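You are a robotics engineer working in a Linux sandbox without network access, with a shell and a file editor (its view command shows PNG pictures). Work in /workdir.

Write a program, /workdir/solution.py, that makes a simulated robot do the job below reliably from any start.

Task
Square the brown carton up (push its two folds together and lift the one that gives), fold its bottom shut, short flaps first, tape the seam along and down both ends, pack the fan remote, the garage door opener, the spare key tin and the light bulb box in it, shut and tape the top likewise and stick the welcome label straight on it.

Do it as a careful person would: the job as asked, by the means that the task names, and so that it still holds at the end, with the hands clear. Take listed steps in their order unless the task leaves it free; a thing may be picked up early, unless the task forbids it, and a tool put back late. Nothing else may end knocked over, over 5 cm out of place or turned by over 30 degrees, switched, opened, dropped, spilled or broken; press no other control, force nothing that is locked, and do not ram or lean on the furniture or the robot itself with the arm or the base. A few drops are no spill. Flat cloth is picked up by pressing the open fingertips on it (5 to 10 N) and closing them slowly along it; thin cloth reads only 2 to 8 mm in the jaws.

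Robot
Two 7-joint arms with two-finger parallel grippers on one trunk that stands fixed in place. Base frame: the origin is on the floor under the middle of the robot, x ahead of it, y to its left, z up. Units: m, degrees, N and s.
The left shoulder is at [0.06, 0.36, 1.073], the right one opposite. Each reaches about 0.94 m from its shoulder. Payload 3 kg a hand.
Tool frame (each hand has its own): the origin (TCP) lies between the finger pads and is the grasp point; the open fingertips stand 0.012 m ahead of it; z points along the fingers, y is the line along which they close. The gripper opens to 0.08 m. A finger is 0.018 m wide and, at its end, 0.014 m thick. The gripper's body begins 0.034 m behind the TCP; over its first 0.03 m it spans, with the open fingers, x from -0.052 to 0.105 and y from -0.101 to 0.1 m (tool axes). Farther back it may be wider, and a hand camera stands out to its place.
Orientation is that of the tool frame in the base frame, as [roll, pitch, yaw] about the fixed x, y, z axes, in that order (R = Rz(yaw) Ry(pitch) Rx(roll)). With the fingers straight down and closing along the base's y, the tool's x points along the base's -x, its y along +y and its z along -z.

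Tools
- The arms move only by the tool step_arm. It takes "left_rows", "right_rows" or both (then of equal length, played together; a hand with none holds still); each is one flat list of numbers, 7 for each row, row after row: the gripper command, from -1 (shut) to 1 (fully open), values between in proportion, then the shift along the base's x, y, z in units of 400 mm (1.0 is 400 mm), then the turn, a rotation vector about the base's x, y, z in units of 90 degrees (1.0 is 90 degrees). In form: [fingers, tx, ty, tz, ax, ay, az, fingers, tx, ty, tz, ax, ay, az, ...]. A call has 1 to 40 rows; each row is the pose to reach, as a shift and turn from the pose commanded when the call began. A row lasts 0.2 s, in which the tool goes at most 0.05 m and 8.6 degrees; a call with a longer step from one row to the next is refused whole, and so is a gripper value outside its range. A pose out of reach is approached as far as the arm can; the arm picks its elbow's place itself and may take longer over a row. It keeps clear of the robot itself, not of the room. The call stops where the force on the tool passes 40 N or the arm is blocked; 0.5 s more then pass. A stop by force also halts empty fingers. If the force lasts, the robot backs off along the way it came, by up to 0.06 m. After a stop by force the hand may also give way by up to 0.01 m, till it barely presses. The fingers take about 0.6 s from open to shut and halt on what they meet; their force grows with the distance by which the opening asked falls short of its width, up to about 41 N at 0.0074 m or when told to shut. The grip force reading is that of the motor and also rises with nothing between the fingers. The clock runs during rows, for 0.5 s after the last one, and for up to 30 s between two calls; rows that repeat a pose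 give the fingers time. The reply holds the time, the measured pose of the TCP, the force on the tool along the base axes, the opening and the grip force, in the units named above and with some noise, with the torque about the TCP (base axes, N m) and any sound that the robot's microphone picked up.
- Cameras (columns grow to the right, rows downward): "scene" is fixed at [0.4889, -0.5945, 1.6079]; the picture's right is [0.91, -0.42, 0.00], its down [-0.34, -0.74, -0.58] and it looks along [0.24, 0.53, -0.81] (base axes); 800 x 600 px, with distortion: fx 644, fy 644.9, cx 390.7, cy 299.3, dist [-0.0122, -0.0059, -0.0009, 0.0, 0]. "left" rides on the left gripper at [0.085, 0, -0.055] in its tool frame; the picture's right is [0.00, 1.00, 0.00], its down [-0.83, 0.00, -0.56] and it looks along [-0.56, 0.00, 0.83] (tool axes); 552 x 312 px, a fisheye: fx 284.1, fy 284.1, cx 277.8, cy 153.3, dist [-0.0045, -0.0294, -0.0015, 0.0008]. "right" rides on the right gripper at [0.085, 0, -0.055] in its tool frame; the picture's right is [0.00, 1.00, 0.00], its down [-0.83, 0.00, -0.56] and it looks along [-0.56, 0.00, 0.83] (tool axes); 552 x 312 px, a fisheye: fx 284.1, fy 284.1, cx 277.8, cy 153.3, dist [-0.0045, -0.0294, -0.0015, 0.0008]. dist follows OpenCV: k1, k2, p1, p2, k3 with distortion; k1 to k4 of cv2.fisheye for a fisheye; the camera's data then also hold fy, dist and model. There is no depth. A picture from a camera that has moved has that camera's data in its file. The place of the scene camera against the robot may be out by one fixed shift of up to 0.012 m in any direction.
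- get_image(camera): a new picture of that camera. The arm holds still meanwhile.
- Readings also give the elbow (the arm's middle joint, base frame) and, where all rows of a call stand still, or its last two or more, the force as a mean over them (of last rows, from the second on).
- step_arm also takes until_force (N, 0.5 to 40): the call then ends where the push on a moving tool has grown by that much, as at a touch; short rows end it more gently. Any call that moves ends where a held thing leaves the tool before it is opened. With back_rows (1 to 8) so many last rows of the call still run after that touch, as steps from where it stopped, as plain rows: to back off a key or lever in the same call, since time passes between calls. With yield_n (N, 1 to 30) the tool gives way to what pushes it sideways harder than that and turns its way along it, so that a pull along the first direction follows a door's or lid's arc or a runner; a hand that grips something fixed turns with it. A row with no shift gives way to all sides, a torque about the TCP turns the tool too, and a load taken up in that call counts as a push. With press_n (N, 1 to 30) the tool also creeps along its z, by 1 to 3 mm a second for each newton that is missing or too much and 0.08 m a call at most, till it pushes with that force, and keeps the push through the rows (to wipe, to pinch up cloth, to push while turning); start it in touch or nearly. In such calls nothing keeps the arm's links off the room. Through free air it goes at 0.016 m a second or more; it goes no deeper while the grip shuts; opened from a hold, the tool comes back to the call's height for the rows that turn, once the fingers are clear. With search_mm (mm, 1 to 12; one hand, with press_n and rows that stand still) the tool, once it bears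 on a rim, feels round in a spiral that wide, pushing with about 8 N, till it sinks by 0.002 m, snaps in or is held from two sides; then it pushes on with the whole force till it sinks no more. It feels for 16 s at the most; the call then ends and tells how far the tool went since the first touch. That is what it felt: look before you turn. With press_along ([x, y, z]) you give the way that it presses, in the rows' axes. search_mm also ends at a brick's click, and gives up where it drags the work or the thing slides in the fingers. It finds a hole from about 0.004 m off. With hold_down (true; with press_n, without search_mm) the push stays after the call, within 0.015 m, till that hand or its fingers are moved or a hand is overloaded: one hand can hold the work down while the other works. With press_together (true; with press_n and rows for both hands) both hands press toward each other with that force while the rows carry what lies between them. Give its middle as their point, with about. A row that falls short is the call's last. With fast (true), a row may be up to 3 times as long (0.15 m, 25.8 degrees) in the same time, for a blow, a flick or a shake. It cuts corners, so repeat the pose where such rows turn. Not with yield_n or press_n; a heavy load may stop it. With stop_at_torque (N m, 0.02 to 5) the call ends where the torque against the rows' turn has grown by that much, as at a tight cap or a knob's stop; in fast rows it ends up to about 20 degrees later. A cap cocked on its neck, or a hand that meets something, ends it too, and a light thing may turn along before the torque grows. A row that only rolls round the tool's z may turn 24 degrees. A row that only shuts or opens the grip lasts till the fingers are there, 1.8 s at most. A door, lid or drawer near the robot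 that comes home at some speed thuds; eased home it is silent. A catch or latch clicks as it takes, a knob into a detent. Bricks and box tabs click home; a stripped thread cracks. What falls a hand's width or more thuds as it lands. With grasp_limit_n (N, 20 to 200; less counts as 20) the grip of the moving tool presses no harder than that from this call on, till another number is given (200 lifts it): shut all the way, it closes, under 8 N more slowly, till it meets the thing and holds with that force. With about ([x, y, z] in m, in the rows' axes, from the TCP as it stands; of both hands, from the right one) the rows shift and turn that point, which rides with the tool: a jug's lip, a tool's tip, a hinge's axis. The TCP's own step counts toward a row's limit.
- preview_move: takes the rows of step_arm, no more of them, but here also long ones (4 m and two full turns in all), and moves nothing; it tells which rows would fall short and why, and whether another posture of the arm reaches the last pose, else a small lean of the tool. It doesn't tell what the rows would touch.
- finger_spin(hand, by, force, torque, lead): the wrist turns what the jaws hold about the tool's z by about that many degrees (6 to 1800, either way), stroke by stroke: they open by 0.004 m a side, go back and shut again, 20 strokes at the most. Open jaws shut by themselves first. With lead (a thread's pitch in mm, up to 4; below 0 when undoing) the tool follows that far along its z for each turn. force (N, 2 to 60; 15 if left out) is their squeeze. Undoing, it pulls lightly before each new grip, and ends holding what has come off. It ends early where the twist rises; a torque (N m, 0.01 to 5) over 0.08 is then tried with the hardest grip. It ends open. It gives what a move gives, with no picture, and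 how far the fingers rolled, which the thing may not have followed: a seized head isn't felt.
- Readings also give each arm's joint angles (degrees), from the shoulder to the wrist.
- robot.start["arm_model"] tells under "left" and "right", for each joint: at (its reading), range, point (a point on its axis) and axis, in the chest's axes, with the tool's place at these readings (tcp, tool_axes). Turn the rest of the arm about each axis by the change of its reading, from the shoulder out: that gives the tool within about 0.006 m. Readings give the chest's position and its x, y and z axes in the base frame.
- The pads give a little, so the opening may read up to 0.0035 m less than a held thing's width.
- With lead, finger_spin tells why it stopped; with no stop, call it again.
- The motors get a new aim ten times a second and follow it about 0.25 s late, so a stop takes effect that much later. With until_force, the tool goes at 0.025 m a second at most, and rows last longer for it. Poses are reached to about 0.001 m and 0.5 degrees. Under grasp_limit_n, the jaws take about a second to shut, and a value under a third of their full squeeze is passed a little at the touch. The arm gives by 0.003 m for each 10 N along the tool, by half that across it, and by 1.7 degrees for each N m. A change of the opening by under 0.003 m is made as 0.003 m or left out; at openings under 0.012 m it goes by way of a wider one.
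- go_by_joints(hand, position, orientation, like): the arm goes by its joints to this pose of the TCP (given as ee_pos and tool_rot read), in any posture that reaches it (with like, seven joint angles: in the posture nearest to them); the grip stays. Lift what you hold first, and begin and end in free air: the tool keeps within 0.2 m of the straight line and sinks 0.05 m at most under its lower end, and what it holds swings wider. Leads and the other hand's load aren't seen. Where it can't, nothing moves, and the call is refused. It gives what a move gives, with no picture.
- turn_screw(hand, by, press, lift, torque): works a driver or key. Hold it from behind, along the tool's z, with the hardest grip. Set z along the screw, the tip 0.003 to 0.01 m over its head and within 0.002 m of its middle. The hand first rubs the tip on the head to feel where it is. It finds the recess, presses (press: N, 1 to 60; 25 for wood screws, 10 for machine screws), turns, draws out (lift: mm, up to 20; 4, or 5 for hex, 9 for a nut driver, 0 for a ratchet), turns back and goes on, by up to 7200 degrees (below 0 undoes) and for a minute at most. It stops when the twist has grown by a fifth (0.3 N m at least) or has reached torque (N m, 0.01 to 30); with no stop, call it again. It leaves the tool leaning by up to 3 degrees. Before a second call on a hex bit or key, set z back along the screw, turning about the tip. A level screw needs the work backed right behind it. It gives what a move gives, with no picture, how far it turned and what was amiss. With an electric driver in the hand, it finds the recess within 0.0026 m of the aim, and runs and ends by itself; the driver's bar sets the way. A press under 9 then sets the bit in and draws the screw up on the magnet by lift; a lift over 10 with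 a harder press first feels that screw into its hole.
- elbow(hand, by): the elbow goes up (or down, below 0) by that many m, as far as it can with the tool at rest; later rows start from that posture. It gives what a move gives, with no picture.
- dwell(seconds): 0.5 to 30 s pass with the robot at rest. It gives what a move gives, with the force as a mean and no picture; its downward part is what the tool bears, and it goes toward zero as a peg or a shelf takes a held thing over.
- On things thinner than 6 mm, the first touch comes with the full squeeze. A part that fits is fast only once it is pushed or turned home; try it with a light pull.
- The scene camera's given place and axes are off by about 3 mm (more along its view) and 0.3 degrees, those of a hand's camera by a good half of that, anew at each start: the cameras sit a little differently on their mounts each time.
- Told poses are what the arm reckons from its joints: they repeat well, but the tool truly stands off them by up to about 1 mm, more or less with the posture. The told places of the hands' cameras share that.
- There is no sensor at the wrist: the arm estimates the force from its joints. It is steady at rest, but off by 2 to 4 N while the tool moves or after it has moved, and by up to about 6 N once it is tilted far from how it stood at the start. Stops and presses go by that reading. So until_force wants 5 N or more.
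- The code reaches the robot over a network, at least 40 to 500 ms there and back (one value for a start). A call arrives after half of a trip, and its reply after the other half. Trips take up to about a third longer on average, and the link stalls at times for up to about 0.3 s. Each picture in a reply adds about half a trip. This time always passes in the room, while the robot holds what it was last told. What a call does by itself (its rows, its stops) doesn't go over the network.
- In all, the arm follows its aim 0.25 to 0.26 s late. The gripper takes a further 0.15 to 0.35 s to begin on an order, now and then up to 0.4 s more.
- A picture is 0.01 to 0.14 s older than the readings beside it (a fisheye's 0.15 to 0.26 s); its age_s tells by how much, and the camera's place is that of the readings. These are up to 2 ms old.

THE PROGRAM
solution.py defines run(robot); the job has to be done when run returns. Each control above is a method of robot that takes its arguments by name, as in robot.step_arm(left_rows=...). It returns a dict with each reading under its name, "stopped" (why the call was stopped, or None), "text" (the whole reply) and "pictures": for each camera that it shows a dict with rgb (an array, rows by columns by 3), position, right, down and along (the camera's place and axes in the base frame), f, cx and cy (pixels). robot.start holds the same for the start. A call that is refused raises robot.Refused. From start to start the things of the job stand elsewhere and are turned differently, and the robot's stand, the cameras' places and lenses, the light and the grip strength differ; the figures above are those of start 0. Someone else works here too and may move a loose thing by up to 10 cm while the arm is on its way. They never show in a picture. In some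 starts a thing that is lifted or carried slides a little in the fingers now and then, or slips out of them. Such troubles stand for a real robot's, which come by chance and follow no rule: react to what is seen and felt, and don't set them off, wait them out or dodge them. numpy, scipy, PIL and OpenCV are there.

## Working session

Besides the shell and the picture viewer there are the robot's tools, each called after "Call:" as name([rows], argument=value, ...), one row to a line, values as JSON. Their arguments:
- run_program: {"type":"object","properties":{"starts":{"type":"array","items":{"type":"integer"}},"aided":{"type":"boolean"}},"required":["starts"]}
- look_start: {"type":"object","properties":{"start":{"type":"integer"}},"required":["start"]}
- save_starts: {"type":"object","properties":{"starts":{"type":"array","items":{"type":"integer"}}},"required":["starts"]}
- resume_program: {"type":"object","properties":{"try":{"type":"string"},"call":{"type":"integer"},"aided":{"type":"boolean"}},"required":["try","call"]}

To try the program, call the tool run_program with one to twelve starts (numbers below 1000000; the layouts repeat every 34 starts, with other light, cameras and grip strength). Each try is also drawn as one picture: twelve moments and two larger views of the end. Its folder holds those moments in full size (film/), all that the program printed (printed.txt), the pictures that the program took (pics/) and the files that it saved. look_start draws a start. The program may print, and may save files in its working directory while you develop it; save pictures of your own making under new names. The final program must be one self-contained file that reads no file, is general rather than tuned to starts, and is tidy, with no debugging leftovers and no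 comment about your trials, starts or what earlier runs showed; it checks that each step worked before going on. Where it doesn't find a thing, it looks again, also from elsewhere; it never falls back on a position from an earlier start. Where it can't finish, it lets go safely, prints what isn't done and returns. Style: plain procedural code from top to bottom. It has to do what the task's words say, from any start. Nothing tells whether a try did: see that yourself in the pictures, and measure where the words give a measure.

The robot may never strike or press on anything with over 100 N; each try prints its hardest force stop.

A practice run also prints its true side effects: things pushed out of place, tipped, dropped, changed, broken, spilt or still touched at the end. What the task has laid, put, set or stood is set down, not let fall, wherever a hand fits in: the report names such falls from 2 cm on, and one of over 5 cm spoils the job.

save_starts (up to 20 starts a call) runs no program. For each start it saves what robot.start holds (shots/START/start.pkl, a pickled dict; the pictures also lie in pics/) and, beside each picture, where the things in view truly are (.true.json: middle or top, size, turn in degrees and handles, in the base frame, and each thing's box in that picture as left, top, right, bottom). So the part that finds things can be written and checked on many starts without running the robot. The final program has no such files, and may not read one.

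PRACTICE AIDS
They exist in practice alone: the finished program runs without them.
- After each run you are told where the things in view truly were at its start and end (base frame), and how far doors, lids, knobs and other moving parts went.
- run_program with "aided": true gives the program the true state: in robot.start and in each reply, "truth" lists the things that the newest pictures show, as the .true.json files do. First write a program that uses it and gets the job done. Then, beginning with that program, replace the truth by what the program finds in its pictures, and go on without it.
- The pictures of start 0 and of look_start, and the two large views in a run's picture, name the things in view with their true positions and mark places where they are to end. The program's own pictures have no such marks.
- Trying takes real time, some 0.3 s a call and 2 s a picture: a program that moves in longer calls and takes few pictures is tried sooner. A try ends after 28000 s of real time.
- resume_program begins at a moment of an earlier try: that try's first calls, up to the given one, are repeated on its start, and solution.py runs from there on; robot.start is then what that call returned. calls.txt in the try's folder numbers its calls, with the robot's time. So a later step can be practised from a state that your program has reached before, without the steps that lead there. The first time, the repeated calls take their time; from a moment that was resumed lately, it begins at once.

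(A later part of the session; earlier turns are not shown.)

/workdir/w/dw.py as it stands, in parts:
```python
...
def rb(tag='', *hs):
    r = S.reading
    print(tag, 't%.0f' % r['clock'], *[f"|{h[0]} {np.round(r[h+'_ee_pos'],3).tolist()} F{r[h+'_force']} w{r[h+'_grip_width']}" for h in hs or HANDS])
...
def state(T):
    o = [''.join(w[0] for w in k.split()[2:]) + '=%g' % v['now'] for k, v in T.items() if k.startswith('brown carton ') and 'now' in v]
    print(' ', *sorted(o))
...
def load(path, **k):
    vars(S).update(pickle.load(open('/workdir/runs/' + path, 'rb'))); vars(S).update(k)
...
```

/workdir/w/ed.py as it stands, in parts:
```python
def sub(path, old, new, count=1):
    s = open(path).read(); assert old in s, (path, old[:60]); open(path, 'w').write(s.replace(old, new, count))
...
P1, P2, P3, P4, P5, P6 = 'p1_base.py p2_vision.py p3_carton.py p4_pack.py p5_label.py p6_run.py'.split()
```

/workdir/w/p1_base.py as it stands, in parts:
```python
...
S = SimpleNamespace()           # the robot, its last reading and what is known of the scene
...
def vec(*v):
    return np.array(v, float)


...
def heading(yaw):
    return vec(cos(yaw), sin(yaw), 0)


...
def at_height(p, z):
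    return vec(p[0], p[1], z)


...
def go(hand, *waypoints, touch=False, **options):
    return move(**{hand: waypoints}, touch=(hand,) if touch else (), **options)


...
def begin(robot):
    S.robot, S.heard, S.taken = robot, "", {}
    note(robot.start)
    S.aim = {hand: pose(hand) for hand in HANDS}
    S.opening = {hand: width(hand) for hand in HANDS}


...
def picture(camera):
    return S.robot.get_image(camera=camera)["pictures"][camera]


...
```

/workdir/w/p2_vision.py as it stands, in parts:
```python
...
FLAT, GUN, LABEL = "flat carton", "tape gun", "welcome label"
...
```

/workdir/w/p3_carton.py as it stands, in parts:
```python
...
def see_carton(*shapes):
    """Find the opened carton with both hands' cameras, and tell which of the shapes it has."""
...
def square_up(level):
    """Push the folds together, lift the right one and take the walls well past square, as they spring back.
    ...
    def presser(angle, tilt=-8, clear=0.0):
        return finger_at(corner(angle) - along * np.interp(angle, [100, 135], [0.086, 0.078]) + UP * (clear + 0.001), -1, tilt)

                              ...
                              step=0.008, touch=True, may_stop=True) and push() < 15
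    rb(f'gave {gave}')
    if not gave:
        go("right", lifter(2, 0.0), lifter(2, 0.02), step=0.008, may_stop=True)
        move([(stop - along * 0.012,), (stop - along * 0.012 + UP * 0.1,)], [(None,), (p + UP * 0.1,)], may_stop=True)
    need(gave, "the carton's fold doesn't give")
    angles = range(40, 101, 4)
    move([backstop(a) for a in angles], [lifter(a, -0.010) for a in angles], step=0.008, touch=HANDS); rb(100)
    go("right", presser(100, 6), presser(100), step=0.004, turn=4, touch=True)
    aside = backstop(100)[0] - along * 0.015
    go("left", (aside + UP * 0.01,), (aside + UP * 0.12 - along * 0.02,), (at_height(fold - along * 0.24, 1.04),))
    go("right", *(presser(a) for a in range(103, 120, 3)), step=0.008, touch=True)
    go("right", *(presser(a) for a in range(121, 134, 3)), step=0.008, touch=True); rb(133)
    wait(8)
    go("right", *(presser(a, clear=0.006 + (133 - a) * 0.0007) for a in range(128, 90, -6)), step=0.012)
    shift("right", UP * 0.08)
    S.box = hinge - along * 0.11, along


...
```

```bash
cd /workdir/w; cat dw.py mk.sh ed.py pr.sh sum.sh pv.py; cat e1.py; ls ../runs | tail -30
```

```text
# ======================================================== DEV ONLY
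import pickle
np.set_printoptions(precision=4, suppress=True, linewidth=170)
_note = note
def note(reading):
    _note(reading)
    if reading is S.robot.start: return
    odd = [l for l in reading['text'].split('\n') if l.strip() and not any(l.startswith(k + ':') for k in reading) and not l.startswith(('stops so', 'taken'))]
    for l in reading['text'].split('\n'):
        if l.startswith('heard'): print('   HEARD t%.0f' % reading['clock'], l[:100])
    if reading['stopped']: print('   STOP', reading['stopped'][:150])
    if odd and 'as much as was asked' not in odd[0]: print('   !!', *[o[:220] for o in odd])
_move = move
def move(*a, **k):
    ok = False
    try:
        ok = _move(*a, **k); return ok
    finally:
        if not ok and not S.reading['stopped']: rb('   SHORT'); qq()
_begin = begin
def begin(robot):
    _begin(robot); S.T = {}
    for h in HANDS:
        if S.reading[h + '_finger_force'] > 8: S.opening[h] = 0
def picture(camera):
    r = S.robot.get_image(camera=camera)
    t = r.get('truth') or []
    if isinstance(t, dict): t = t.get('things', t)
    S.Tprev = getattr(S, 'Tnow', {}); S.Tnow = {x['name']: x for x in t}; S.T.update(S.Tnow)
    P = r['pictures'][camera]; S.nk = getattr(S, 'nk', 0) + 1
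    Q = {k: v for k, v in P.items() if k != 'rgb'}; Q['png'] = cv2.imencode('.png', P['rgb'][..., ::-1])[1]
    Q.update(truth=S.Tnow, cam=camera, poses={h: pose(h) for h in HANDS})
    pickle.dump(Q, open('v%03d_%s.pkl' % (S.nk, camera), 'wb')); print('  pic', S.nk, camera)
    return P
def dbg(*a): print(*a)
def where(e):
    import traceback
    print('FAILED', repr(e)[:200], [f'{x.name}:{x.lineno}' for x in traceback.extract_tb(e.__traceback__)][1:]); rb(); qq()
def stage(number, name):
    print('=====', number, name, 't%.0f' % S.reading['clock'], 'call', S.calls)
    pickle.dump({k: v for k, v in vars(S).items() if k in KEEP}, open('state%d.pkl' % number, 'wb'))
KEEP = ('mounts', 'places', 'carried', 'gun_home', 'far_side', 'left_side', 'parking', 'box', 'skew')
def err(name, c, a):
    T = S.Tnow
    if name == FLAT:
        if 'brown carton' not in T: return ''
        t = flat_true(T)
    else:
        v = T.get({GUN: 'red tape gun'}.get(name, name))
        if not v: return ''
        t = at_height(v['centre'], 0), heading(v['yaw'] + 90 * (name == LABEL))
    return 'err %s %.1f' % (((c - t[0])[:2] * 1e3).round(1), wrap(yaw_of(a) - yaw_of(t[1]), 180)) + (' z%.3f tilt %s' % (v['centre'][2], v['tilt']) if name in SIZES else '')
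def boxerr():
    T = {**S.Tprev, **S.Tnow}
    try:
        c, e = box_true(T, yaw_of(S.box[1])); print('BOX', S.box[0][:2], 'yaw %.1f skew %.1f' % (yaw_of(S.box[1]), S.skew), 'err', ((S.box[0] - c)[:2] * 1e3).round(1), '%.1f' % wrap(yaw_of(S.box[1]) - yaw_of(e)), 'true skew', skew_true(T, e), end='')
    except Exception: print('BOX', S.box[0][:2], 'yaw %.1f skew %.1f' % (yaw_of(S.box[1]), S.skew), end='')
    state(T)
class Counting:
    def __init__(self, robot): self.r = robot; S.calls = 0
    def __getattr__(self, k):
        v = getattr(self.r, k)
        if k in ('start', 'Refused'): return v
        def f(**a):
            out = v(**a); S.calls += 1; return out
        return f
def snap(name, c='scene', show=True):
    P = picture(c); cv2.imwrite(name + '.png', P['rgb'][..., ::-1]); T = S.Tnow; o = []
    for k, v in T.items():
        if k.startswith('brown carton ') and 'now' in v: o.append(''.join(w[0] for w in k.split()[2:]) + '=%g' % v['now'])
    if 'brown carton' in T: v = T['brown carton']; o.append(f"C{v['centre']} y{v['yaw']} t{v['tilt']}")
    if show: print('  [%s]' % name, ' '.join(sorted(o)))
    return T
def rb(tag='', *hs):
    r = S.reading
    print(tag, 't%.0f' % r['clock'], *[f"|{h[0]} {np.round(r[h+'_ee_pos'],3).tolist()} F{r[h+'_force']} w{r[h+'_grip_width']}" for h in hs or HANDS])
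def qq(*hs): print('  q', *[np.round(S.reading[h + '_joint angles']).astype(int).tolist() for h in hs or HANDS])
def tt(*names):
    for n in names:
        v = S.Tnow.get(n); print('  ', n, v and {k: v[k] for k in v if k not in ('name', 'box')})
def flat_true(T):
    if 'brown carton' in T:
        v = T['brown carton']; e = heading(v['yaw']); return at_height(v['centre'], 0) + e * .08, e
    v = T['brown carton back wall']; e = -left_of(-vec(*v['axis'])); return at_height(v['centre'], 0) - e * .08, unit(e)
def box_true(T, want):
    W = {k.split()[2]: v for k, v in T.items() if k.startswith('brown carton') and k.endswith('wall')}
    v = T['brown carton']; e = heading(v['yaw']); n = left_of(e)
    o = next(w for k, w in W.items()); c = at_height(v['centre'], 0)
    c = c + n * .0815 * np.sign((at_height(o['centre'], 0) - c) @ n)
    e = e * np.sign(e @ heading(want))
    c = c + e * .0815 * sin(skew_true(T, e)) * np.sign((c - at_height(v['centre'], 0)) @ left_of(e))
    return c, e
def ends(top, tag='e'):
    c, e = S.box
    p, R = viewpoint(at_height(c - e * .22 + Y * .12, top + .03), at_height(c - e * .11, top - .03), -UP)
    go('left', (at_height(p, 1.1), R), (p, R), may_stop=True); snap(tag + 'near', 'left', 0); go('left', (at_height(p, 1.15), R), may_stop=True)
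    p, R = viewpoint(at_height(c + e * .17 - Y * .17, top + .06), at_height(c + e * .11, top - .03), -UP)
    go('right', (at_height(p, 1.1), R), (p, R), may_stop=True); snap(tag + 'far', 'right', 0); go('right', (at_height(p, 1.15), R), may_stop=True)
def skew_true(T, e):
    for k, v in T.items():
        if k.startswith('brown carton') and k.endswith('wall') and 'now' in v: return round((90 - v['now'] if k.split()[2] != 'back' else v['now'] - 90) * (1 if v['centre'][2] > .83 else -1), 1)
    return 0
def state(T):
    o = [''.join(w[0] for w in k.split()[2:]) + '=%g' % v['now'] for k, v in T.items() if k.startswith('brown carton ') and 'now' in v]
    print(' ', *sorted(o))
def guarded(f):
    def run(robot):
        try: f(Counting(robot))
        except Exception as e: where(e)
        print(' \n' * 1100)
    return run
def load(path, **k):
    vars(S).update(pickle.load(open('/workdir/runs/' + path, 'rb'))); vars(S).update(k)
def gg(tag='', cams=('right', 'scene')):
    T = {}
    for c in cams: picture(c); T.update(S.Tnow)
    p, R = pose('right'); v = T.get('red tape gun')
    if v: print('   GUN', tag, 'centre', ((vec(*v['centre']) - p) @ R * 1000).round(0) - (-40, 17.5, 0), 'handle', ((vec(*v['handles'][0]) - p) @ R * 1000).round(0) - (54, 0, 0), 'ff', S.reading['right_finger_force'], 'M', S.reading['right_moment'], end='')
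    state(T)
def resume(robot, path, number, first=None, last=99, **k):
    begin(robot); load(path, **k)
    for n, (name, step) in enumerate(STEPS):
        if number <= n <= last: stage(n, name); (first if first and n == number else step)()
#!/bin/bash
cd /workdir/w; parts=$(ls p[0-9]_*.py)
if [ "$1" = final ]; then for f in $parts; do cat $f; [ $f != $(echo $parts | awk '{print $NF}') ] && printf '\n\n'; done > ../solution.py; else (cat $parts dw.py ${1:-e1.py}; echo "run = guarded(run)") > ../solution.py; fi
python -m pyflakes ../solution.py 2>/dev/null | grep -v redefinition | head; python -c "import ast;ast.parse(open('/workdir/solution.py').read())"
def sub(path, old, new, count=1):
    s = open(path).read(); assert old in s, (path, old[:60]); open(path, 'w').write(s.replace(old, new, count))
def between(path, a, b, new):
    s = open(path).read(); i = s.index(a); j = s.index(b, i) if b else len(s); open(path, 'w').write(s[:i] + new + s[j:])
P1, P2, P3, P4, P5, P6 = 'p1_base.py p2_vision.py p3_carton.py p4_pack.py p5_label.py p6_run.py'.split()
#!/bin/bash
# print the non-blank printed lines of a run (default: last)
d=$(ls -d /workdir/runs/${1:-*}* | tail -1); grep -v '^\s*$' $d/printed.txt | cut -c1-${W:-190}
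#!/bin/bash
# short summary of runs matching a prefix
for d in /workdir/runs/$1*; do echo "#### $d ff $(grep -m1 -oE 'ff [0-9.]+' $d/printed.txt)"; grep -v '^\s*$' $d/printed.txt | grep -E "${G:-^===== (4|8|9|10)|^FAILED|STOP|SHORT|!!|Stopped|TAPE|LABEL|HEARD.*(snap|thud)|packed,}" | grep -v 'as much as was asked' | cut -c1-${W:-150} | head -${N:-28}; done
import sys,glob,pickle,cv2,numpy as np
def load(f):
    Q=pickle.load(open(f,'rb')); Q['rgb']=cv2.imdecode(Q['png'],1)[...,::-1].copy(); return Q
def sheet(ims,cols,w,out='/workdir/w/t.png'):
    ims=[cv2.resize(i,(w,int(i.shape[0]*w/i.shape[1])),interpolation=cv2.INTER_AREA if i.shape[1]>w else cv2.INTER_LINEAR) for i in ims]
    rows=[]
    for k in range(0,len(ims),cols):
        r=ims[k:k+cols]; h=max(i.shape[0] for i in r)
        r=[np.pad(i,((0,h-i.shape[0]),(0,0),(0,0))) for i in r]; r+=[np.zeros((h,w,3),np.uint8)]*(cols-len(r)); rows.append(np.hstack(r))
    cv2.imwrite(out,np.vstack(rows))
if __name__=='__main__':
    cols,w=int(sys.argv[1]),int(sys.argv[2]); ims=[]
    for f in sys.argv[3:]:
        i=load(f)['rgb'][...,::-1].copy() if f.endswith('pkl') else cv2.imread(f)
        cv2.putText(i,f.split('/')[-1][:-4],(4,16),0,.55,(0,255,255),2); ims.append(i)
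    sheet(ims,cols,w)

069_start24
070_start30
071_start30
072_start30
073_start41
073_start53
074_start41
074_start53
075_start53
076_start41
077_start36
077_start53
078_start53
079_start53
080_start102
080_start104
080_start109
080_start121
081_start102
081_start104
081_start109
081_start121
082_start104
083_start104
084_start102
084_start106
084_start117
084_start126
084_start41
084_start53
```

```bash
cd /workdir/w; for s in 53 126 41 117; do echo "## $s"; ./pr.sh 084_start$s | sed -n '/===== 2/,/===== 3/p' | grep -v '^  pic' | head -24; done; ls ../runs/084_start53; sed -n 30,70p ../runs/084_start53/calls.txt | cut -c1-150
```

```text
## 53
===== 2 squaring the carton up t72 call 37
   locate flat carton sure 0.96 [ 0.6431 -0.2146] -82.3 
   locate flat carton sure 0.94 [ 0.602  -0.3808] -92.0 
push -0.016 t112 |l [0.611, -0.175, 0.755] F[-0.3, 10.0, 3.9] w0.0401 |r [0.597, -0.524, 0.768] F[-0.4, -10.8, 0.0] w0.08
push -0.032 t118 |l [0.613, -0.169, 0.755] F[-0.5, 23.9, 7.0] w0.0403 |r [0.597, -0.516, 0.777] F[1.3, -28.5, 1.7] w0.08
gave True t122 |l [0.61, -0.177, 0.754] F[0.7, 6.4, 1.0] w0.0399 |r [0.598, -0.493, 0.862] F[-0.3, -3.7, 3.2] w0.08
100 t129 |l [0.614, -0.122, 0.753] F[0.8, 12.5, -0.4] w0.0399 |r [0.604, -0.342, 0.917] F[0.6, -13.4, 5.9] w0.08
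   STOP stopped in row 6 (right hand): the force on the tool passed its limit at 40 N (the readings are from after the stop); the commanded pose is now the me
Letting go, as a move of the right hand ended early (stopped in row 6 (right hand): the force on the tool passed its limit at 40 N (the readings are from after the stop); the commanded pose 
FAILED Failed('a move of the right hand ended early (stopped in row 6 (right hand): the force on the tool passed its limit at 40 N (the readings are from after the stop); the commanded pose 
 t130 |l [0.612, -0.126, 0.754] F[-0.4, -1.1, 0.1] w0.0399 |r [0.604, -0.339, 0.921] F[0.3, -0.7, 3.3] w0.0798
  q [44, 58, -4, 78, 8, 43, -56] [7, 12, -5, 128, -1, 40, 6]
   locate flat carton sure 0.45 [ 0.608  -0.3769] -90.1 err [ 4.1 -2.1] 2.9
   locate flat carton sure 0.08 [0.6596 0.3366] -166.4 err [ 55.8 711.5] -73.4
   locate flat carton sure 0.55 [ 0.5987 -0.3752] -93.2 err [-5.1 -0.3] -0.2
   locate flat carton sure 0.19 [0.756  0.3721] -179.5 err [152.2 747. ] -86.5
   locate flat carton sure 0.44 [ 0.6002 -0.3723] -94.5 
   locate flat carton sure 0.34 [ 0.661  -0.3202] -2.4 err [57.2 54.7] -89.4
   locate flat carton sure 0.08 [ 0.6605 -0.4569] -92.2 
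FAILED Failed("the flat carton can't be found") ['open_carton:899', 'fetch_flat:827', 'see:727', 'search:691']
 t175 |l [0.42, 0.3, 1.12] F[0.2, -0.7, 1.0] w0.08 |r [0.57, -0.667, 1.108] F[1.5, 0.0, 1.4] w0.08
  q [30, -36, -17, 144, -11, 71, 19] [-13, 16, -21, 91, 5, 87, -4]
Stopped: the flat carton can't be found. Not done: squaring the carton up, shutting and taping the bottom, packing the spare key tin, packing the garage door opener, packing the fan remote, 
## 126
===== 2 squaring the carton up t67 call 37
   locate flat carton sure 0.87 [ 0.6667 -0.2379] 177.3 err [1.7 1.9] -0.7
   locate flat carton sure 0.95 [ 0.6134 -0.3809] -97.2 err [ 1.1 -0.5] -0.2
   locate flat carton sure 0.93 [ 0.599  -0.3809] -90.2 err [-1.   0.1] -0.2
push -0.012 t123 |l [0.6, -0.176, 0.755] F[-0.2, 10.3, 3.4] w0.04 |r [0.598, -0.528, 0.767] F[0.7, -10.2, 0.9] w0.08
push -0.028 t128 |l [0.603, -0.17, 0.755] F[-1.8, 25.2, 6.0] w0.04 |r [0.599, -0.52, 0.777] F[-0.8, -26.1, 2.0] w0.08
gave True t132 |l [0.6, -0.177, 0.755] F[0.9, 10.1, 2.1] w0.04 |r [0.6, -0.495, 0.862] F[-0.7, -7.3, 4.0] w0.08
100 t139 |l [0.602, -0.122, 0.754] F[-1.5, 15.7, -1.1] w0.04 |r [0.6, -0.342, 0.916] F[1.3, -16.3, 4.3] w0.08
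   STOP stopped in row 6 (right hand): the force on the tool passed its limit at 40 N (the readings are from after the stop); the commanded pose is now the me
Letting go, as a move of the right hand ended early (stopped in row 6 (right hand): the force on the tool passed its limit at 40 N (the readings are from after the stop); the commanded pose 
FAILED Failed('a move of the right hand ended early (stopped in row 6 (right hand): the force on the tool passed its limit at 40 N (the readings are from after the stop); the commanded pose 
 t141 |l [0.601, -0.126, 0.755] F[1.2, 1.6, 1.2] w0.04 |r [0.599, -0.337, 0.922] F[-0.5, 0.4, 3.3] w0.0797
  q [61, 60, -25, 80, 34, 46, -67] [26, 12, -23, 129, 2, 41, 2]
   locate flat carton sure 0.42 [ 0.605 -0.369] -88.4 err [7.4 1. ] 2.6
   locate flat carton sure 0.18 [0.867  0.3339] 179.4 err [269.4 703.9] -89.6
   locate flat carton sure 0.52 [ 0.5941 -0.3669] -91.1 err [-3.5  3.1] -0.1
   locate flat carton sure 0.09 [0.8658 0.3374] -177.7 err [268.2 707.4] -86.7
   locate flat carton sure 0.42 [ 0.5893 -0.3654] -94.4 err [-8.3  4.6] -3.4
   locate flat carton sure 0.27 [ 0.6647 -0.47  ] 179.5 err [  67.1 -100.1] -89.5
   locate flat carton sure 0.08 [ 0.6648 -0.4511] -90.6 err [ 67.1 -81.1] 0.4
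FAILED Failed("the flat carton can't be found") ['open_carton:899', 'fetch_flat:827', 'see:727', 'search:691']
 t182 |l [0.42, 0.3, 1.12] F[0.6, 1.3, 1.0] w0.08 |r [0.57, -0.666, 1.108] F[-1.1, -0.4, 0.5] w0.08
  q [58, -47, -39, 143, -28, 78, 35] [4, 19, -42, 91, 12, 88, -8]
Stopped: the flat carton can't be found. Not done: squaring the carton up, shutting and taping the bottom, packing the spare key tin, packing the garage door opener, packing the fan remote, 
## 41
===== 2 squaring the carton up t76 call 37
   locate flat carton sure 0.96 [ 0.6276 -0.226 ] -88.1 
   locate flat carton sure 0.88 [ 0.6017 -0.3792] -88.8 
push -0.016 t116 |l [0.599, -0.174, 0.755] F[-1.4, 13.6, 3.5] w0.04 |r [0.604, -0.524, 0.768] F[-0.1, -13.3, -0.3] w0.0799
push -0.032 t122 |l [0.601, -0.168, 0.755] F[-2.9, 26.9, 5.8] w0.04 |r [0.604, -0.516, 0.778] F[0.4, -29.8, 2.8] w0.0799
gave True t126 |l [0.598, -0.175, 0.754] F[-0.5, 8.7, -0.7] w0.04 |r [0.604, -0.492, 0.862] F[0.1, -6.0, 2.8] w0.0799
100 t133 |l [0.598, -0.121, 0.753] F[-1.6, 15.5, -1.8] w0.04 |r [0.601, -0.341, 0.916] F[1.1, -13.3, 2.9] w0.0799
133 t142 |l [0.593, 0.051, 1.04] F[0.9, 0.3, 0.2] w0.04 |r [0.599, -0.258, 0.88] F[-0.2, 0.0, 2.4] w0.0799
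===== 3 shutting and taping the bottom t155 call 67
## 117
===== 2 squaring the carton up t76 call 39
   locate flat carton sure 0.94 [ 0.6597 -0.1929] -98.1 
   locate flat carton sure 0.79 [ 0.6001 -0.3799] -90.2 
push -0.016 t116 |l [0.602, -0.174, 0.754] F[1.0, 12.6, -0.2] w0.04 |r [0.6, -0.524, 0.768] F[0.7, -14.3, 0.1] w0.0801
push -0.028 t120 |l [0.604, -0.169, 0.755] F[0.3, 25.3, 1.7] w0.04 |r [0.6, -0.518, 0.778] F[1.7, -26.9, 1.2] w0.0801
gave True t124 |l [0.601, -0.176, 0.754] F[1.7, 8.1, -2.3] w0.04 |r [0.6, -0.493, 0.862] F[-1.2, -7.0, 0.4] w0.0801
100 t131 |l [0.604, -0.121, 0.754] F[2.3, 15.6, -3.3] w0.04 |r [0.601, -0.342, 0.916] F[-0.4, -15.8, 3.3] w0.0801
133 t139 |l [0.602, 0.05, 1.04] F[2.4, -0.1, -0.7] w0.04 |r [0.601, -0.259, 0.88] F[-1.5, 0.0, 1.8] w0.0801
===== 3 shutting and taping the bottom t153 call 68
calls.txt
film
film.png
pics
printed.txt
solution.py
state0.pkl
state1.pkl
state2.pkl
v001_left.pkl
v002_right.pkl
v003_left.pkl
v004_left.pkl
v005_left.pkl
v006_right.pkl
v007_right.pkl
v008_right.pkl
v009_right.pkl
v010_right.pkl
v011_right.pkl
v012_right.pkl
v013_right.pkl
v014_right.pkl
v015_right.pkl
v016_right.pkl
v017_left.pkl
v018_right.pkl
v019_left.pkl
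v020_left.pkl
v021_right.pkl
v022_right.pkl
30 60.7 s get_image
31 64.4 s step_arm
32 64.6 s get_image
33 66.9 s step_arm
34 68.2 s step_arm
35 69.6 s step_arm
36 72.5 s step_arm
37 72.7 s get_image
38 76.9 s step_arm
39 77.1 s get_image
40 80.1 s step_arm
41 85.4 s step_arm
42 90.5 s step_arm
43 92.3 s step_arm
44 94.8 s step_arm
45 95.0 s get_image
46 99.8 s step_arm
47 102.6 s step_arm
48 104.1 s step_arm
49 105.8 s step_arm
50 107.0 s step_arm
51 108.3 s step_arm
52 109.6 s step_arm
53 110.9 s step_arm
54 112.1 s step_arm
55 113.8 s step_arm
56 115.1 s step_arm
57 116.4 s step_arm
58 117.6 s step_arm
59 121.7 s step_arm
60 128.6 s step_arm
61 130.5 s step_arm
62 131.3 s step_arm
63 134.2 s step_arm
64 135.5 s step_arm
65 140.2 s step_arm
66 143.8 s step_arm
67 145.5 s step_arm
68 145.7 s get_image
69 148.2 s step_arm
70 150.7 s step_arm
```

```bash
cd /workdir/w; cp p3_carton.py old_p3c.txt; python - <<'E'
from ed import *
sub(P3, '''    go("right", presser(100, 6), presser(100), step=0.004, turn=4, touch=True)
''', '''    for t in (6, 2, -2, -5, -8):
        go("right", presser(100, t), step=0.004, turn=4, touch=True); rb(f'tilt {t}'); picture('scene'); state(S.Tnow)
''')
sub(P3, '''(at_height(fold - along * 0.24, 1.04),))
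''', '''(at_height(fold - along * 0.24, 1.04),)); rb('alone'); picture('scene'); state(S.Tnow)
''')
sub(P3, '''range(103, 120, 3)), step=0.008, touch=True)''', '''range(103, 120, 3)), step=0.008, touch=True); rb(118); picture('scene'); state(S.Tnow)''')
E
cat > e1.py <<'E'
def run(robot):
    begin(robot); load('084_start53/state2.pkl')
    S.places[FLAT] = vec(.602, -.3808, 0), heading(-92)
    square_up(0)
    see_carton(tube_shape)
E
./mk.sh
```

```text
(no output)
```

Call:
resume_program(try="084_start53", call=45, aided=true)

```text
start 53: the program ran to its end; ended at 159 s after 36 calls; force stops 0; side effects: none; picture: runs/085_start53/film.png
truly, at the start (base frame, m): brown carton middle [0.634, -0.133, 0.742], turned -83.0 degrees; fan remote middle [0.723, 0.176, 0.75], turned -26.0 degrees; brown carton inside top [0.59, -0.139, 0.823], turned -83.0 degrees; garage door opener middle [0.478, 0.138, 0.75], turned 42.0 degrees; spare key tin middle [0.593, 0.082, 0.752], turned 43.0 degrees; light bulb box middle [0.679, 0.067, 0.759], turned -82.0 degrees; welcome label middle [0.821, 0.051, 0.815], turned -100.0 degrees; brown carton back bottom flap middle [0.564, -0.304, 0.751], turned to 0.0 degrees (shut 90.0, open 0.0); brown carton back wall middle [0.654, -0.292, 0.751], turned to 178.0 degrees (shut 90.0, open 0.0); brown carton right bottom flap middle [0.571, -0.333, 0.745], turned to -0.0 degrees (shut 90.0, open 0.0); brown carton right wall middle [0.658, -0.322, 0.745], turned to 2.0 degrees (shut 90.0, open 0.0); brown carton front bottom flap middle [0.543, -0.145, 0.742], turned to 0.0 degrees (shut 90.0, open 0.0); brown carton left bottom flap middle [0.543, -0.115, 0.748], turned to 0.0 degrees (shut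 90.0, open 0.0); brown carton back top flap middle [0.745, -0.28, 0.751], turned to 0.0 degrees (shut 90.0, open 0.0); brown carton left wall middle [0.63, -0.103, 0.748], turned to 2.0 degrees (shut 90.0, open 0.0); brown carton front top flap middle [0.724, -0.122, 0.742], turned to 0.0 degrees (shut 90.0, open 0.0)
truly, at the end (base frame, m): brown carton middle [0.608, -0.316, 0.742], turned -92.0 degrees; fan remote middle [0.723, 0.176, 0.75], turned -26.0 degrees; garage door opener middle [0.478, 0.138, 0.75], turned 42.0 degrees; spare key tin middle [0.593, 0.082, 0.752], turned 43.0 degrees; light bulb box middle [0.679, 0.067, 0.759], turned -82.0 degrees; welcome label middle [0.821, 0.051, 0.815], turned -100.0 degrees; brown carton back bottom flap middle [0.517, -0.308, 0.905], turned to 0.0 degrees (shut 90.0, open 0.0); brown carton back wall middle [0.608, -0.311, 0.905], turned to 88.2 degrees (shut 90.0, open 0.0); brown carton right bottom flap middle [0.518, -0.423, 0.824], turned to -0.0 degrees (shut 90.0, open 0.0); brown carton left bottom flap middle [0.524, -0.199, 0.824], turned to 0.0 degrees (shut 90.0, open 0.0); brown carton right wall middle [0.605, -0.425, 0.824], turned to 91.8 degrees (shut 90.0, open 0.0); brown carton left wall middle [0.611, -0.202, 0.824], turned to 91.8 degrees (shut 90.0, open 0.0); brown carton back top flap middle [0.7, -0.313, 0.905], turned to 0.0 degrees (shut 90.0, open 0.0); brown carton right top flap middle [0.692, -0.428, 0.824], turned to -0.0 degrees (shut 90.0, open 0.0)
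truly, parts that move: brown carton back bottom flap turns from 90 (shut) to 0 (open) degrees: 0 at the start, 0 to 0 on the way, 0 at the end; brown carton back wall turns from 90 (shut) to 0 (open) degrees: 178 at the start, 45 to 178 on the way, 88.2 at the end; brown carton right bottom flap turns from 90 (shut) to 0 (open) degrees: -0 at the start, -0 to -0 on the way, -0 at the end; brown carton right wall turns from 90 (shut) to 0 (open) degrees: 2 at the start, 2 to 135 on the way, 91.8 at the end; brown carton front bottom flap turns from 90 (shut) to 0 (open) degrees: 0 at the start, 0 to 0.1 on the way, 0.1 at the end; brown carton left bottom flap turns from 90 (shut) to 0 (open) degrees: 0 at the start, 0 to 0 on the way, 0 at the end; brown carton back top flap turns from 90 (shut) to 0 (open) degrees: 0 at the start, 0 to 0 on the way, 0 at the end; brown carton left wall turns from 90 (shut) to 0 (open) degrees: 2 at the start, 2 to 135 on the way, 91.8 at the end
=-0 rw=116.6
133 t141 |l [0.617, 0.049, 1.04] F[-0.4, -0.9, 0.4] w0.0399 |r [0.606, -0.26, 0.88] F[0.6, -0.5, 2.5] w0.08
  pic 8 left
  pic 9 right
   carton [0.82]
BOX [ 0.606  -0.3168] yaw -91.4 skew -1.6 err [79.6 -1. ] 0.6 true skew -1.8  bbf=0 btf=0 bw=88.2 lbf=0 lw=91.8 rbf=-0 rtf=-0 rw=91.8
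```

```bash
cd /workdir/w; ./pr.sh | grep -v '^  pic'
```

```text
push -0.016 t112 |l [0.61, -0.175, 0.754] F[-1.0, 9.5, 3.1] w0.0401 |r [0.597, -0.524, 0.769] F[-0.6, -11.4, -0.3] w0.08
push -0.032 t117 |l [0.613, -0.168, 0.754] F[-1.7, 23.1, 6.0] w0.0401 |r [0.597, -0.516, 0.778] F[-0.6, -26.4, 2.3] w0.08
gave True t121 |l [0.61, -0.177, 0.754] F[0.6, 5.3, 0.6] w0.0399 |r [0.598, -0.493, 0.862] F[0.1, -5.0, 2.4] w0.08
100 t128 |l [0.614, -0.122, 0.754] F[1.6, 12.0, -0.8] w0.0399 |r [0.604, -0.342, 0.917] F[-1.4, -13.2, 5.2] w0.08
tilt 6 t129 |l [0.614, -0.122, 0.754] F[1.9, 11.8, -0.2] w0.0399 |r [0.604, -0.342, 0.917] F[-2.9, -11.0, 12.4] w0.08
  bbf=0 btf=0 bw=78.1 lbf=0 ltf=0 lw=101.9 rbf=-0 rtf=-0 rw=101.9
tilt 2 t131 |l [0.614, -0.123, 0.754] F[0.9, 11.9, -0.4] w0.0399 |r [0.603, -0.342, 0.915] F[-0.3, -12.0, 4.8] w0.08
  bbf=0 btf=0 bw=79.1 lbf=0 ltf=0 lw=100.9 rbf=-0 rtf=-0 rw=100.9
tilt -2 t132 |l [0.613, -0.124, 0.755] F[2.1, 5.1, 0.7] w0.0399 |r [0.604, -0.34, 0.918] F[0.6, -4.2, 5.1] w0.079
  bbf=0 btf=0 bw=81.2 lbf=0 ltf=0 lw=98.8 rbf=-0 rtf=-0 rw=98.8
tilt -5 t133 |l [0.613, -0.125, 0.756] F[0.6, 5.5, 1.9] w0.0399 |r [0.604, -0.337, 0.922] F[-2.3, -4.7, 6.7] w0.079
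  bbf=0 btf=0 bw=81.7 lbf=0 ltf=0 lw=98.3 rbf=-0 rtf=-0 rw=98.3
tilt -8 t134 |l [0.613, -0.125, 0.756] F[0.3, 5.5, 2.2] w0.0399 |r [0.604, -0.335, 0.924] F[-0.9, -3.7, 8.0] w0.0788
  bbf=0 btf=0 bw=81.5 lbf=0 ltf=0 lw=98.5 rbf=-0 rtf=-0 rw=98.5
alone t137 |l [0.617, 0.049, 1.039] F[-0.4, -1.5, 0.1] w0.0399 |r [0.604, -0.334, 0.923] F[0.9, 0.6, 7.0] w0.0798
  bbf=0 btf=0 bw=80.5 fbf=0.1 lbf=0 lw=99.5 rbf=-0 rtf=-0 rw=99.5
118 t139 |l [0.617, 0.049, 1.04] F[-0.5, -0.8, 0.3] w0.0399 |r [0.605, -0.289, 0.908] F[0.2, 3.4, 7.1] w0.08
  bbf=0 btf=0 bw=63.4 lbf=0 ltf=0 lw=116.6 rbf=-0 rtf=-0 rw=116.6
133 t141 |l [0.617, 0.049, 1.04] F[-0.4, -0.9, 0.4] w0.0399 |r [0.606, -0.26, 0.88] F[0.6, -0.5, 2.5] w0.08
   carton [0.82]
BOX [ 0.606  -0.3168] yaw -91.4 skew -1.6 err [79.6 -1. ] 0.6 true skew -1.8  bbf=0 btf=0 bw=88.2 lbf=0 lw=91.8 rbf=-0 rtf=-0 rw=91.8
```

```bash
cd /workdir/w; for s in 106 41 117 102; do echo "## $s"; ./pr.sh 084_start$s | sed -n '/===== 3/,/===== 4/p' | grep -E '^(feel|run|shut|   GUN|   HEARD|TAPE|BOX)' | sed -n '4,26p'; done
```

```text
## 106
BOX [ 0.6154 -0.2406] yaw 8.9 skew 2.5 err [-0.2  0.4] -0.1 true skew 2.4  bbf=0 bw=92.4 fbf=0.4 lbf=90.7 lw=87.6 rbf=90.7
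BOX [ 0.616  -0.2398] yaw 9.4 skew 2.2 err [-0.5  1.2] 0.4 true skew 2.3  bbf=40.7 bw=92.3 fbf=41 lbf=90.6 lw=87.7 rbf=90.6
shut t344 |l [0.556, -0.251, 0.938] F[2.0, -0.4, 19.7] w0.0275
   GUN taken centre [ 0.  -0.5 13. ] handle [ -6.  -0. -16.] ff 22.5 M [-0.14, 0.03, -0.04]  bbf=90.3 bw=89.5 fbf=90.3 lbf=90.6 ltf=0.4 lw=90.5 rbf=90.6 rw=90.5
   GUN poised centre [-2.  -0.5 13. ] handle [ -6.  -0. -17.] ff 22.4 M [-0.31, 0.2, 0.25]  bbf=90.3 bw=89.5 fbf=90.3 lbf=90.6 ltf=0.4 lw=90.5 rbf=90.6 rw=90.5
feel -0.0004 t370 |l [0.556, -0.251, 0.938] F[1.8, -0.8, 19.8] w0.0275 |r [0.772, -0.215, 1.059] F[3.0, 1.8, -4.1] w0.0221
run t373 |r [0.767, -0.215, 1.102] F[4.3, 1.7, -4.8] w0.0221
run t376 |r [0.742, -0.219, 1.127] F[2.8, 1.9, -3.5] w0.0221
   HEARD t380 heard: rip
feel 0.0015 t380 |l [0.556, -0.251, 0.938] F[2.1, -1.6, 19.5] w0.0275 |r [0.741, -0.219, 1.12] F[3.0, 0.7, 3.9] w0.0221
   HEARD t382 heard: rip
run t382 |r [0.707, -0.224, 1.12] F[4.3, 0.7, 7.4] w0.0221
   HEARD t400 heard: rip, rip, rip, rip, rip
run t400 |r [0.481, -0.263, 1.118] F[4.4, 2.3, 6.1] w0.0221
run t412 |r [0.325, -0.287, 0.996] F[1.7, 1.6, -4.4] w0.0221
   HEARD t416 heard: rip
feel -0.0045 t416 |l [0.576, -0.177, 0.938] F[-2.8, -0.5, 24.7] w0.0394 |r [0.334, -0.285, 0.996] F[-5.0, 0.0, -4.5] w0.0231
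   HEARD t419 heard: rip
run t419 |r [0.339, -0.286, 0.965] F[-2.2, 0.8, -2.4] w0.0238
run t422 |r [0.372, -0.281, 1.008] F[1.6, 1.8, -4.3] w0.0238
run t425 |r [0.393, -0.277, 1.024] F[0.3, -0.3, -4.7] w0.0238
   HEARD t427 heard: snap
run t427 |r [0.407, -0.275, 1.034] F[-0.6, 0.5, -6.3] w0.0241
## 41
BOX [ 0.6135 -0.2399] yaw 9.2 skew 2.4 err [-0.1  0.1] 0.2 true skew 2.4  bbf=0 bw=92.4 fbf=0 lbf=90.7 lw=87.6 rbf=90.3
BOX [ 0.6157 -0.2408] yaw 9.1 skew 1.6 err [-0.8  0.4] 0.1 true skew 1.6  bbf=40.7 bw=91.6 fbf=41.1 lbf=90.7 lw=88.4 rbf=90.2
shut t323 |l [0.555, -0.252, 0.938] F[0.5, 0.8, 20.8] w0.0281
   GUN taken centre [ 4.  -0.5 10. ] handle [  1.  -0. -16.] ff 38.4 M [0.02, 0.25, -0.09]  bbf=90.3 bw=89.7 fbf=90.3 ftf=1.1 lbf=90.5 ltf=0 lw=90.3 rbf=90.4
   GUN poised centre [ 5.  -0.5 11. ] handle [  0.  -1. -16.] ff 37.7 M [0.39, 0.07, 0.14]  bbf=90.3 bw=89.7 fbf=90.3 ftf=0.9 lbf=90.5 ltf=0 lw=90.3 rbf=90.4
feel -0.0012 t349 |l [0.555, -0.252, 0.938] F[-0.3, 2.0, 20.6] w0.0281 |r [0.768, -0.215, 1.059] F[4.2, 1.0, -5.5] w0.0218
   HEARD t352 heard: rip, rip
run t352 |r [0.765, -0.217, 1.102] F[4.8, 1.8, -5.5] w0.0218
run t355 |r [0.739, -0.222, 1.127] F[0.5, 1.2, -5.6] w0.0218
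   HEARD t359 heard: rip
feel -0.0044 t359 |l [0.555, -0.252, 0.938] F[0.1, 1.5, 20.1] w0.0281 |r [0.739, -0.221, 1.114] F[2.3, 0.6, 2.8] w0.0218
   HEARD t361 heard: rip
run t361 |r [0.706, -0.226, 1.114] F[1.9, 1.3, 9.5] w0.0218
   HEARD t379 heard: rip, rip, rip, rip, rip
run t379 |r [0.481, -0.262, 1.113] F[2.3, 0.6, 7.8] w0.0218
run t390 |r [0.328, -0.287, 0.993] F[-0.8, 1.2, -7.2] w0.0218
   HEARD t394 heard: rip
feel -0.0026 t394 |l [0.578, -0.175, 0.939] F[-0.9, 3.4, 24.3] w0.04 |r [0.337, -0.285, 0.993] F[-7.6, -0.4, -5.1] w0.0218
   HEARD t397 heard: rip
run t397 |r [0.34, -0.285, 0.962] F[-8.6, -1.9, -5.7] w0.0222
run t400 |r [0.373, -0.28, 1.003] F[-3.9, 0.8, -7.2] w0.0222
run t402 |r [0.393, -0.277, 1.019] F[-5.7, -1.0, -6.8] w0.0222
   HEARD t404 heard: snap
## 117
BOX [ 0.6154 -0.2414] yaw 8.9 skew 2.7 err [-0.2 -0.4] -0.1 true skew 2.4  bbf=0 bw=92.4 fbf=0.1 lbf=90 lw=87.6 rbf=89.3
BOX [ 0.6163 -0.2414] yaw 8.8 skew 2.3 err [-0.2  0.6] -0.2 true skew 2.3  bbf=40.4 bw=92.3 fbf=40.9 lbf=89.9 lw=87.7 rbf=89.3
shut t318 |l [0.556, -0.252, 0.938] F[1.6, 0.1, 20.0] w0.0284
   GUN taken centre [ 3.  -0.5 10. ] handle [ -2.   0. -16.] ff 25.9 M [0.18, -0.1, -0.1]  bbf=90.3 bw=90.1 fbf=90.3 lbf=90.2 ltf=0.2 lw=89.9 rbf=90.2 rw=89.9
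   GUN poised centre [ 2.  -0.5 11. ] handle [ -2.   0. -17.] ff 26.3 M [0.16, -0.22, 0.08]  bbf=90.3 bw=90.1 fbf=90.3 lbf=90.2 ltf=0.2 lw=89.9 rbf=90.2 rw=89.9
feel -0.0010 t342 |l [0.556, -0.252, 0.938] F[2.7, 0.5, 20.1] w0.0284 |r [0.773, -0.218, 1.058] F[3.9, -0.5, -4.4] w0.022
   HEARD t344 heard: rip, rip
run t344 |r [0.767, -0.218, 1.102] F[5.6, 1.2, -7.5] w0.022
run t347 |r [0.742, -0.222, 1.128] F[3.0, 0.9, -6.0] w0.022
   HEARD t351 heard: rip
feel -0.0030 t351 |l [0.556, -0.252, 0.938] F[3.1, -0.3, 19.3] w0.0284 |r [0.741, -0.221, 1.116] F[2.5, 1.1, 3.8] w0.022
   HEARD t353 heard: rip
run t353 |r [0.707, -0.227, 1.116] F[5.1, 1.2, 9.5] w0.022
   HEARD t370 heard: rip, rip, rip, rip, rip
run t370 |r [0.481, -0.263, 1.113] F[3.4, -0.3, 4.8] w0.0227
run t381 |r [0.327, -0.286, 0.994] F[2.4, 0.6, -3.3] w0.022
   HEARD t385 heard: rip
feel -0.0065 t385 |l [0.577, -0.176, 0.938] F[-2.2, 1.8, 25.8] w0.0403 |r [0.34, -0.284, 0.993] F[-1.7, 0.2, -3.3] w0.0229
   HEARD t388 heard: rip
run t388 |r [0.343, -0.284, 0.964] F[-2.0, 0.0, -2.8] w0.0233
run t391 |r [0.376, -0.279, 1.005] F[0.4, -0.8, -5.8] w0.0235
run t394 |r [0.397, -0.276, 1.022] F[-0.9, -2.2, -6.0] w0.0235
   HEARD t395 heard: snap
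## 102
BOX [ 0.6142 -0.2413] yaw 9.0 skew 2.8 err [-1.4 -0.3] 0.0 true skew 2.4  bbf=0 bw=92.4 fbf=0.2 lbf=90 lw=87.6 rbf=89.8
BOX [ 0.6183 -0.2414] yaw 8.9 skew 2.0 err [ 0.2 -0.3] -0.1 true skew 2.0  bbf=40.6 bw=92 fbf=40.7 lbf=89.8 lw=88 rbf=89.7
shut t330 |l [0.558, -0.252, 0.938] F[-0.4, 0.3, 19.9] w0.0278
   GUN taken centre [ 1.  -0.5 11. ] handle [ -3.  -1. -16.] ff 24.6 M [-0.07, 0.23, -0.12]  bbf=90.3 bw=89.5 fbf=90.3 ftf=1 lbf=90.1 ltf=0.1 lw=90.5 rbf=90.1
   GUN poised centre [ 2.  -0.5 12. ] handle [ -3.   0. -16.] ff 25.2 M [0.26, 0.1, -0.01]  bbf=90.3 bw=89.5 fbf=90.3 ftf=0.9 lbf=90.2 ltf=0.1 lw=90.5 rbf=90.2
feel -0.0025 t355 |l [0.558, -0.253, 0.938] F[-2.6, 0.0, 19.7] w0.0278 |r [0.769, -0.218, 1.059] F[5.6, 2.0, -4.2] w0.0218
   HEARD t358 heard: rip, rip
run t358 |r [0.766, -0.218, 1.101] F[3.5, -0.4, -3.8] w0.0222
run t362 |r [0.741, -0.22, 1.126] F[1.0, -0.2, -4.8] w0.0218
   HEARD t366 heard: rip
feel -0.0008 t366 |l [0.558, -0.253, 0.938] F[-1.7, -0.9, 19.2] w0.0278 |r [0.741, -0.221, 1.118] F[-0.1, 1.7, 4.2] w0.0218
   HEARD t368 heard: rip
run t368 |r [0.708, -0.227, 1.118] F[2.1, 0.9, 7.6] w0.0218
   HEARD t385 heard: rip, rip, rip, rip, rip
run t385 |r [0.482, -0.263, 1.116] F[0.5, 0.0, 8.4] w0.0222
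run t396 |r [0.327, -0.287, 0.996] F[0.2, 0.6, -3.3] w0.0218
   HEARD t400 heard: rip, rip
feel -0.0041 t400 |l [0.579, -0.176, 0.938] F[-4.1, -0.5, 24.8] w0.04 |r [0.336, -0.285, 0.995] F[-4.9, -0.4, -3.8] w0.0222
   HEARD t404 heard: rip
run t404 |r [0.34, -0.285, 0.964] F[-5.8, 0.0, -3.6] w0.0229
run t407 |r [0.373, -0.28, 1.006] F[-1.9, -1.2, -4.7] w0.0229
run t409 |r [0.394, -0.277, 1.023] F[-2.0, -0.6, -4.8] w0.0229
   HEARD t410 heard: snap
```

```bash
cd /workdir/w; for s in 41 117; do ./pr.sh 084_start$s | sed -n '/===== 8/,/===== 9/p' | grep -E '^(feel|run|   HEARD|TAPE|  pic)' | tail -22; done
```

```text
   HEARD t1024 heard: rip
run t1024 |r [0.734, -0.22, 1.048] F[0.8, 0.1, -4.8] w0.0218
feel -0.0045 t1028 |l [0.549, -0.25, 0.859] F[-0.1, 2.6, 19.8] w0.0285 |r [0.734, -0.22, 1.035] F[1.2, 2.6, 3.7] w0.0218
   HEARD t1030 heard: rip
run t1030 |r [0.701, -0.226, 1.035] F[0.5, 1.2, 8.6] w0.0218
   HEARD t1046 heard: rip, rip, rip, rip, rip
run t1046 |r [0.477, -0.261, 1.034] F[1.9, 2.3, 9.3] w0.0218
run t1057 |r [0.323, -0.286, 0.914] F[-0.6, 0.3, -6.1] w0.0218
   HEARD t1061 heard: rip
feel -0.0025 t1061 |l [0.572, -0.175, 0.859] F[-3.5, 1.4, 24.6] w0.0407 |r [0.332, -0.284, 0.913] F[-7.3, 0.4, -5.8] w0.0218
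   HEARD t1064 heard: rip, snap, rip
run t1064 |r [0.335, -0.284, 0.884] F[-6.8, 0.2, -4.5] w0.0222
run t1068 |r [0.368, -0.279, 0.924] F[-5.5, -0.3, -7.2] w0.0222
run t1070 |r [0.388, -0.276, 0.941] F[-5.2, 0.5, -5.1] w0.0222
   HEARD t1072 heard: snap
run t1072 |r [0.401, -0.274, 0.95] F[-7.7, -0.6, -5.5] w0.0222
  pic 82 right
  pic 83 left
  pic 84 right
  pic 85 left
  pic 86 right
TAPE [1. 1. 1.]
run t1042 |r [0.736, -0.219, 1.048] F[2.6, 1.0, -5.0] w0.022
   HEARD t1046 heard: rip
feel -0.0022 t1046 |l [0.549, -0.252, 0.859] F[4.1, 1.3, 19.5] w0.0273 |r [0.735, -0.219, 1.037] F[3.4, 1.4, 3.8] w0.022
   HEARD t1048 heard: rip
run t1048 |r [0.702, -0.225, 1.037] F[4.5, 1.0, 8.3] w0.022
   HEARD t1064 heard: rip, rip, rip, rip, rip
run t1064 |r [0.476, -0.262, 1.036] F[5.2, 2.1, 8.7] w0.0222
run t1075 |r [0.322, -0.287, 0.916] F[1.6, -0.2, -2.6] w0.022
   HEARD t1079 heard: rip
feel -0.0062 t1079 |l [0.57, -0.175, 0.859] F[-0.3, 1.5, 23.9] w0.0396 |r [0.335, -0.284, 0.916] F[-5.4, -0.8, -2.5] w0.0227
   HEARD t1082 heard: rip, snap, rip
run t1082 |r [0.338, -0.285, 0.885] F[-3.6, -0.4, -3.3] w0.0233
run t1085 |r [0.371, -0.279, 0.926] F[0.6, -1.1, -4.4] w0.0235
run t1087 |r [0.392, -0.276, 0.943] F[-1.4, -2.1, -4.3] w0.0235
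   HEARD t1089 heard: snap
run t1089 |r [0.405, -0.274, 0.952] F[-3.2, -2.3, -4.1] w0.0235
  pic 85 right
  pic 86 left
  pic 87 right
  pic 88 left
  pic 89 right
TAPE [1. 1. 1.]
```

```bash
cd /workdir/w; python pv.py 2 800 ../runs/084_start41/v085_left.pkl ../runs/084_start41/v086_right.pkl ../runs/084_start117/v088_left.pkl ../runs/084_start117/v089_right.pkl
```

```text
(no output)
```

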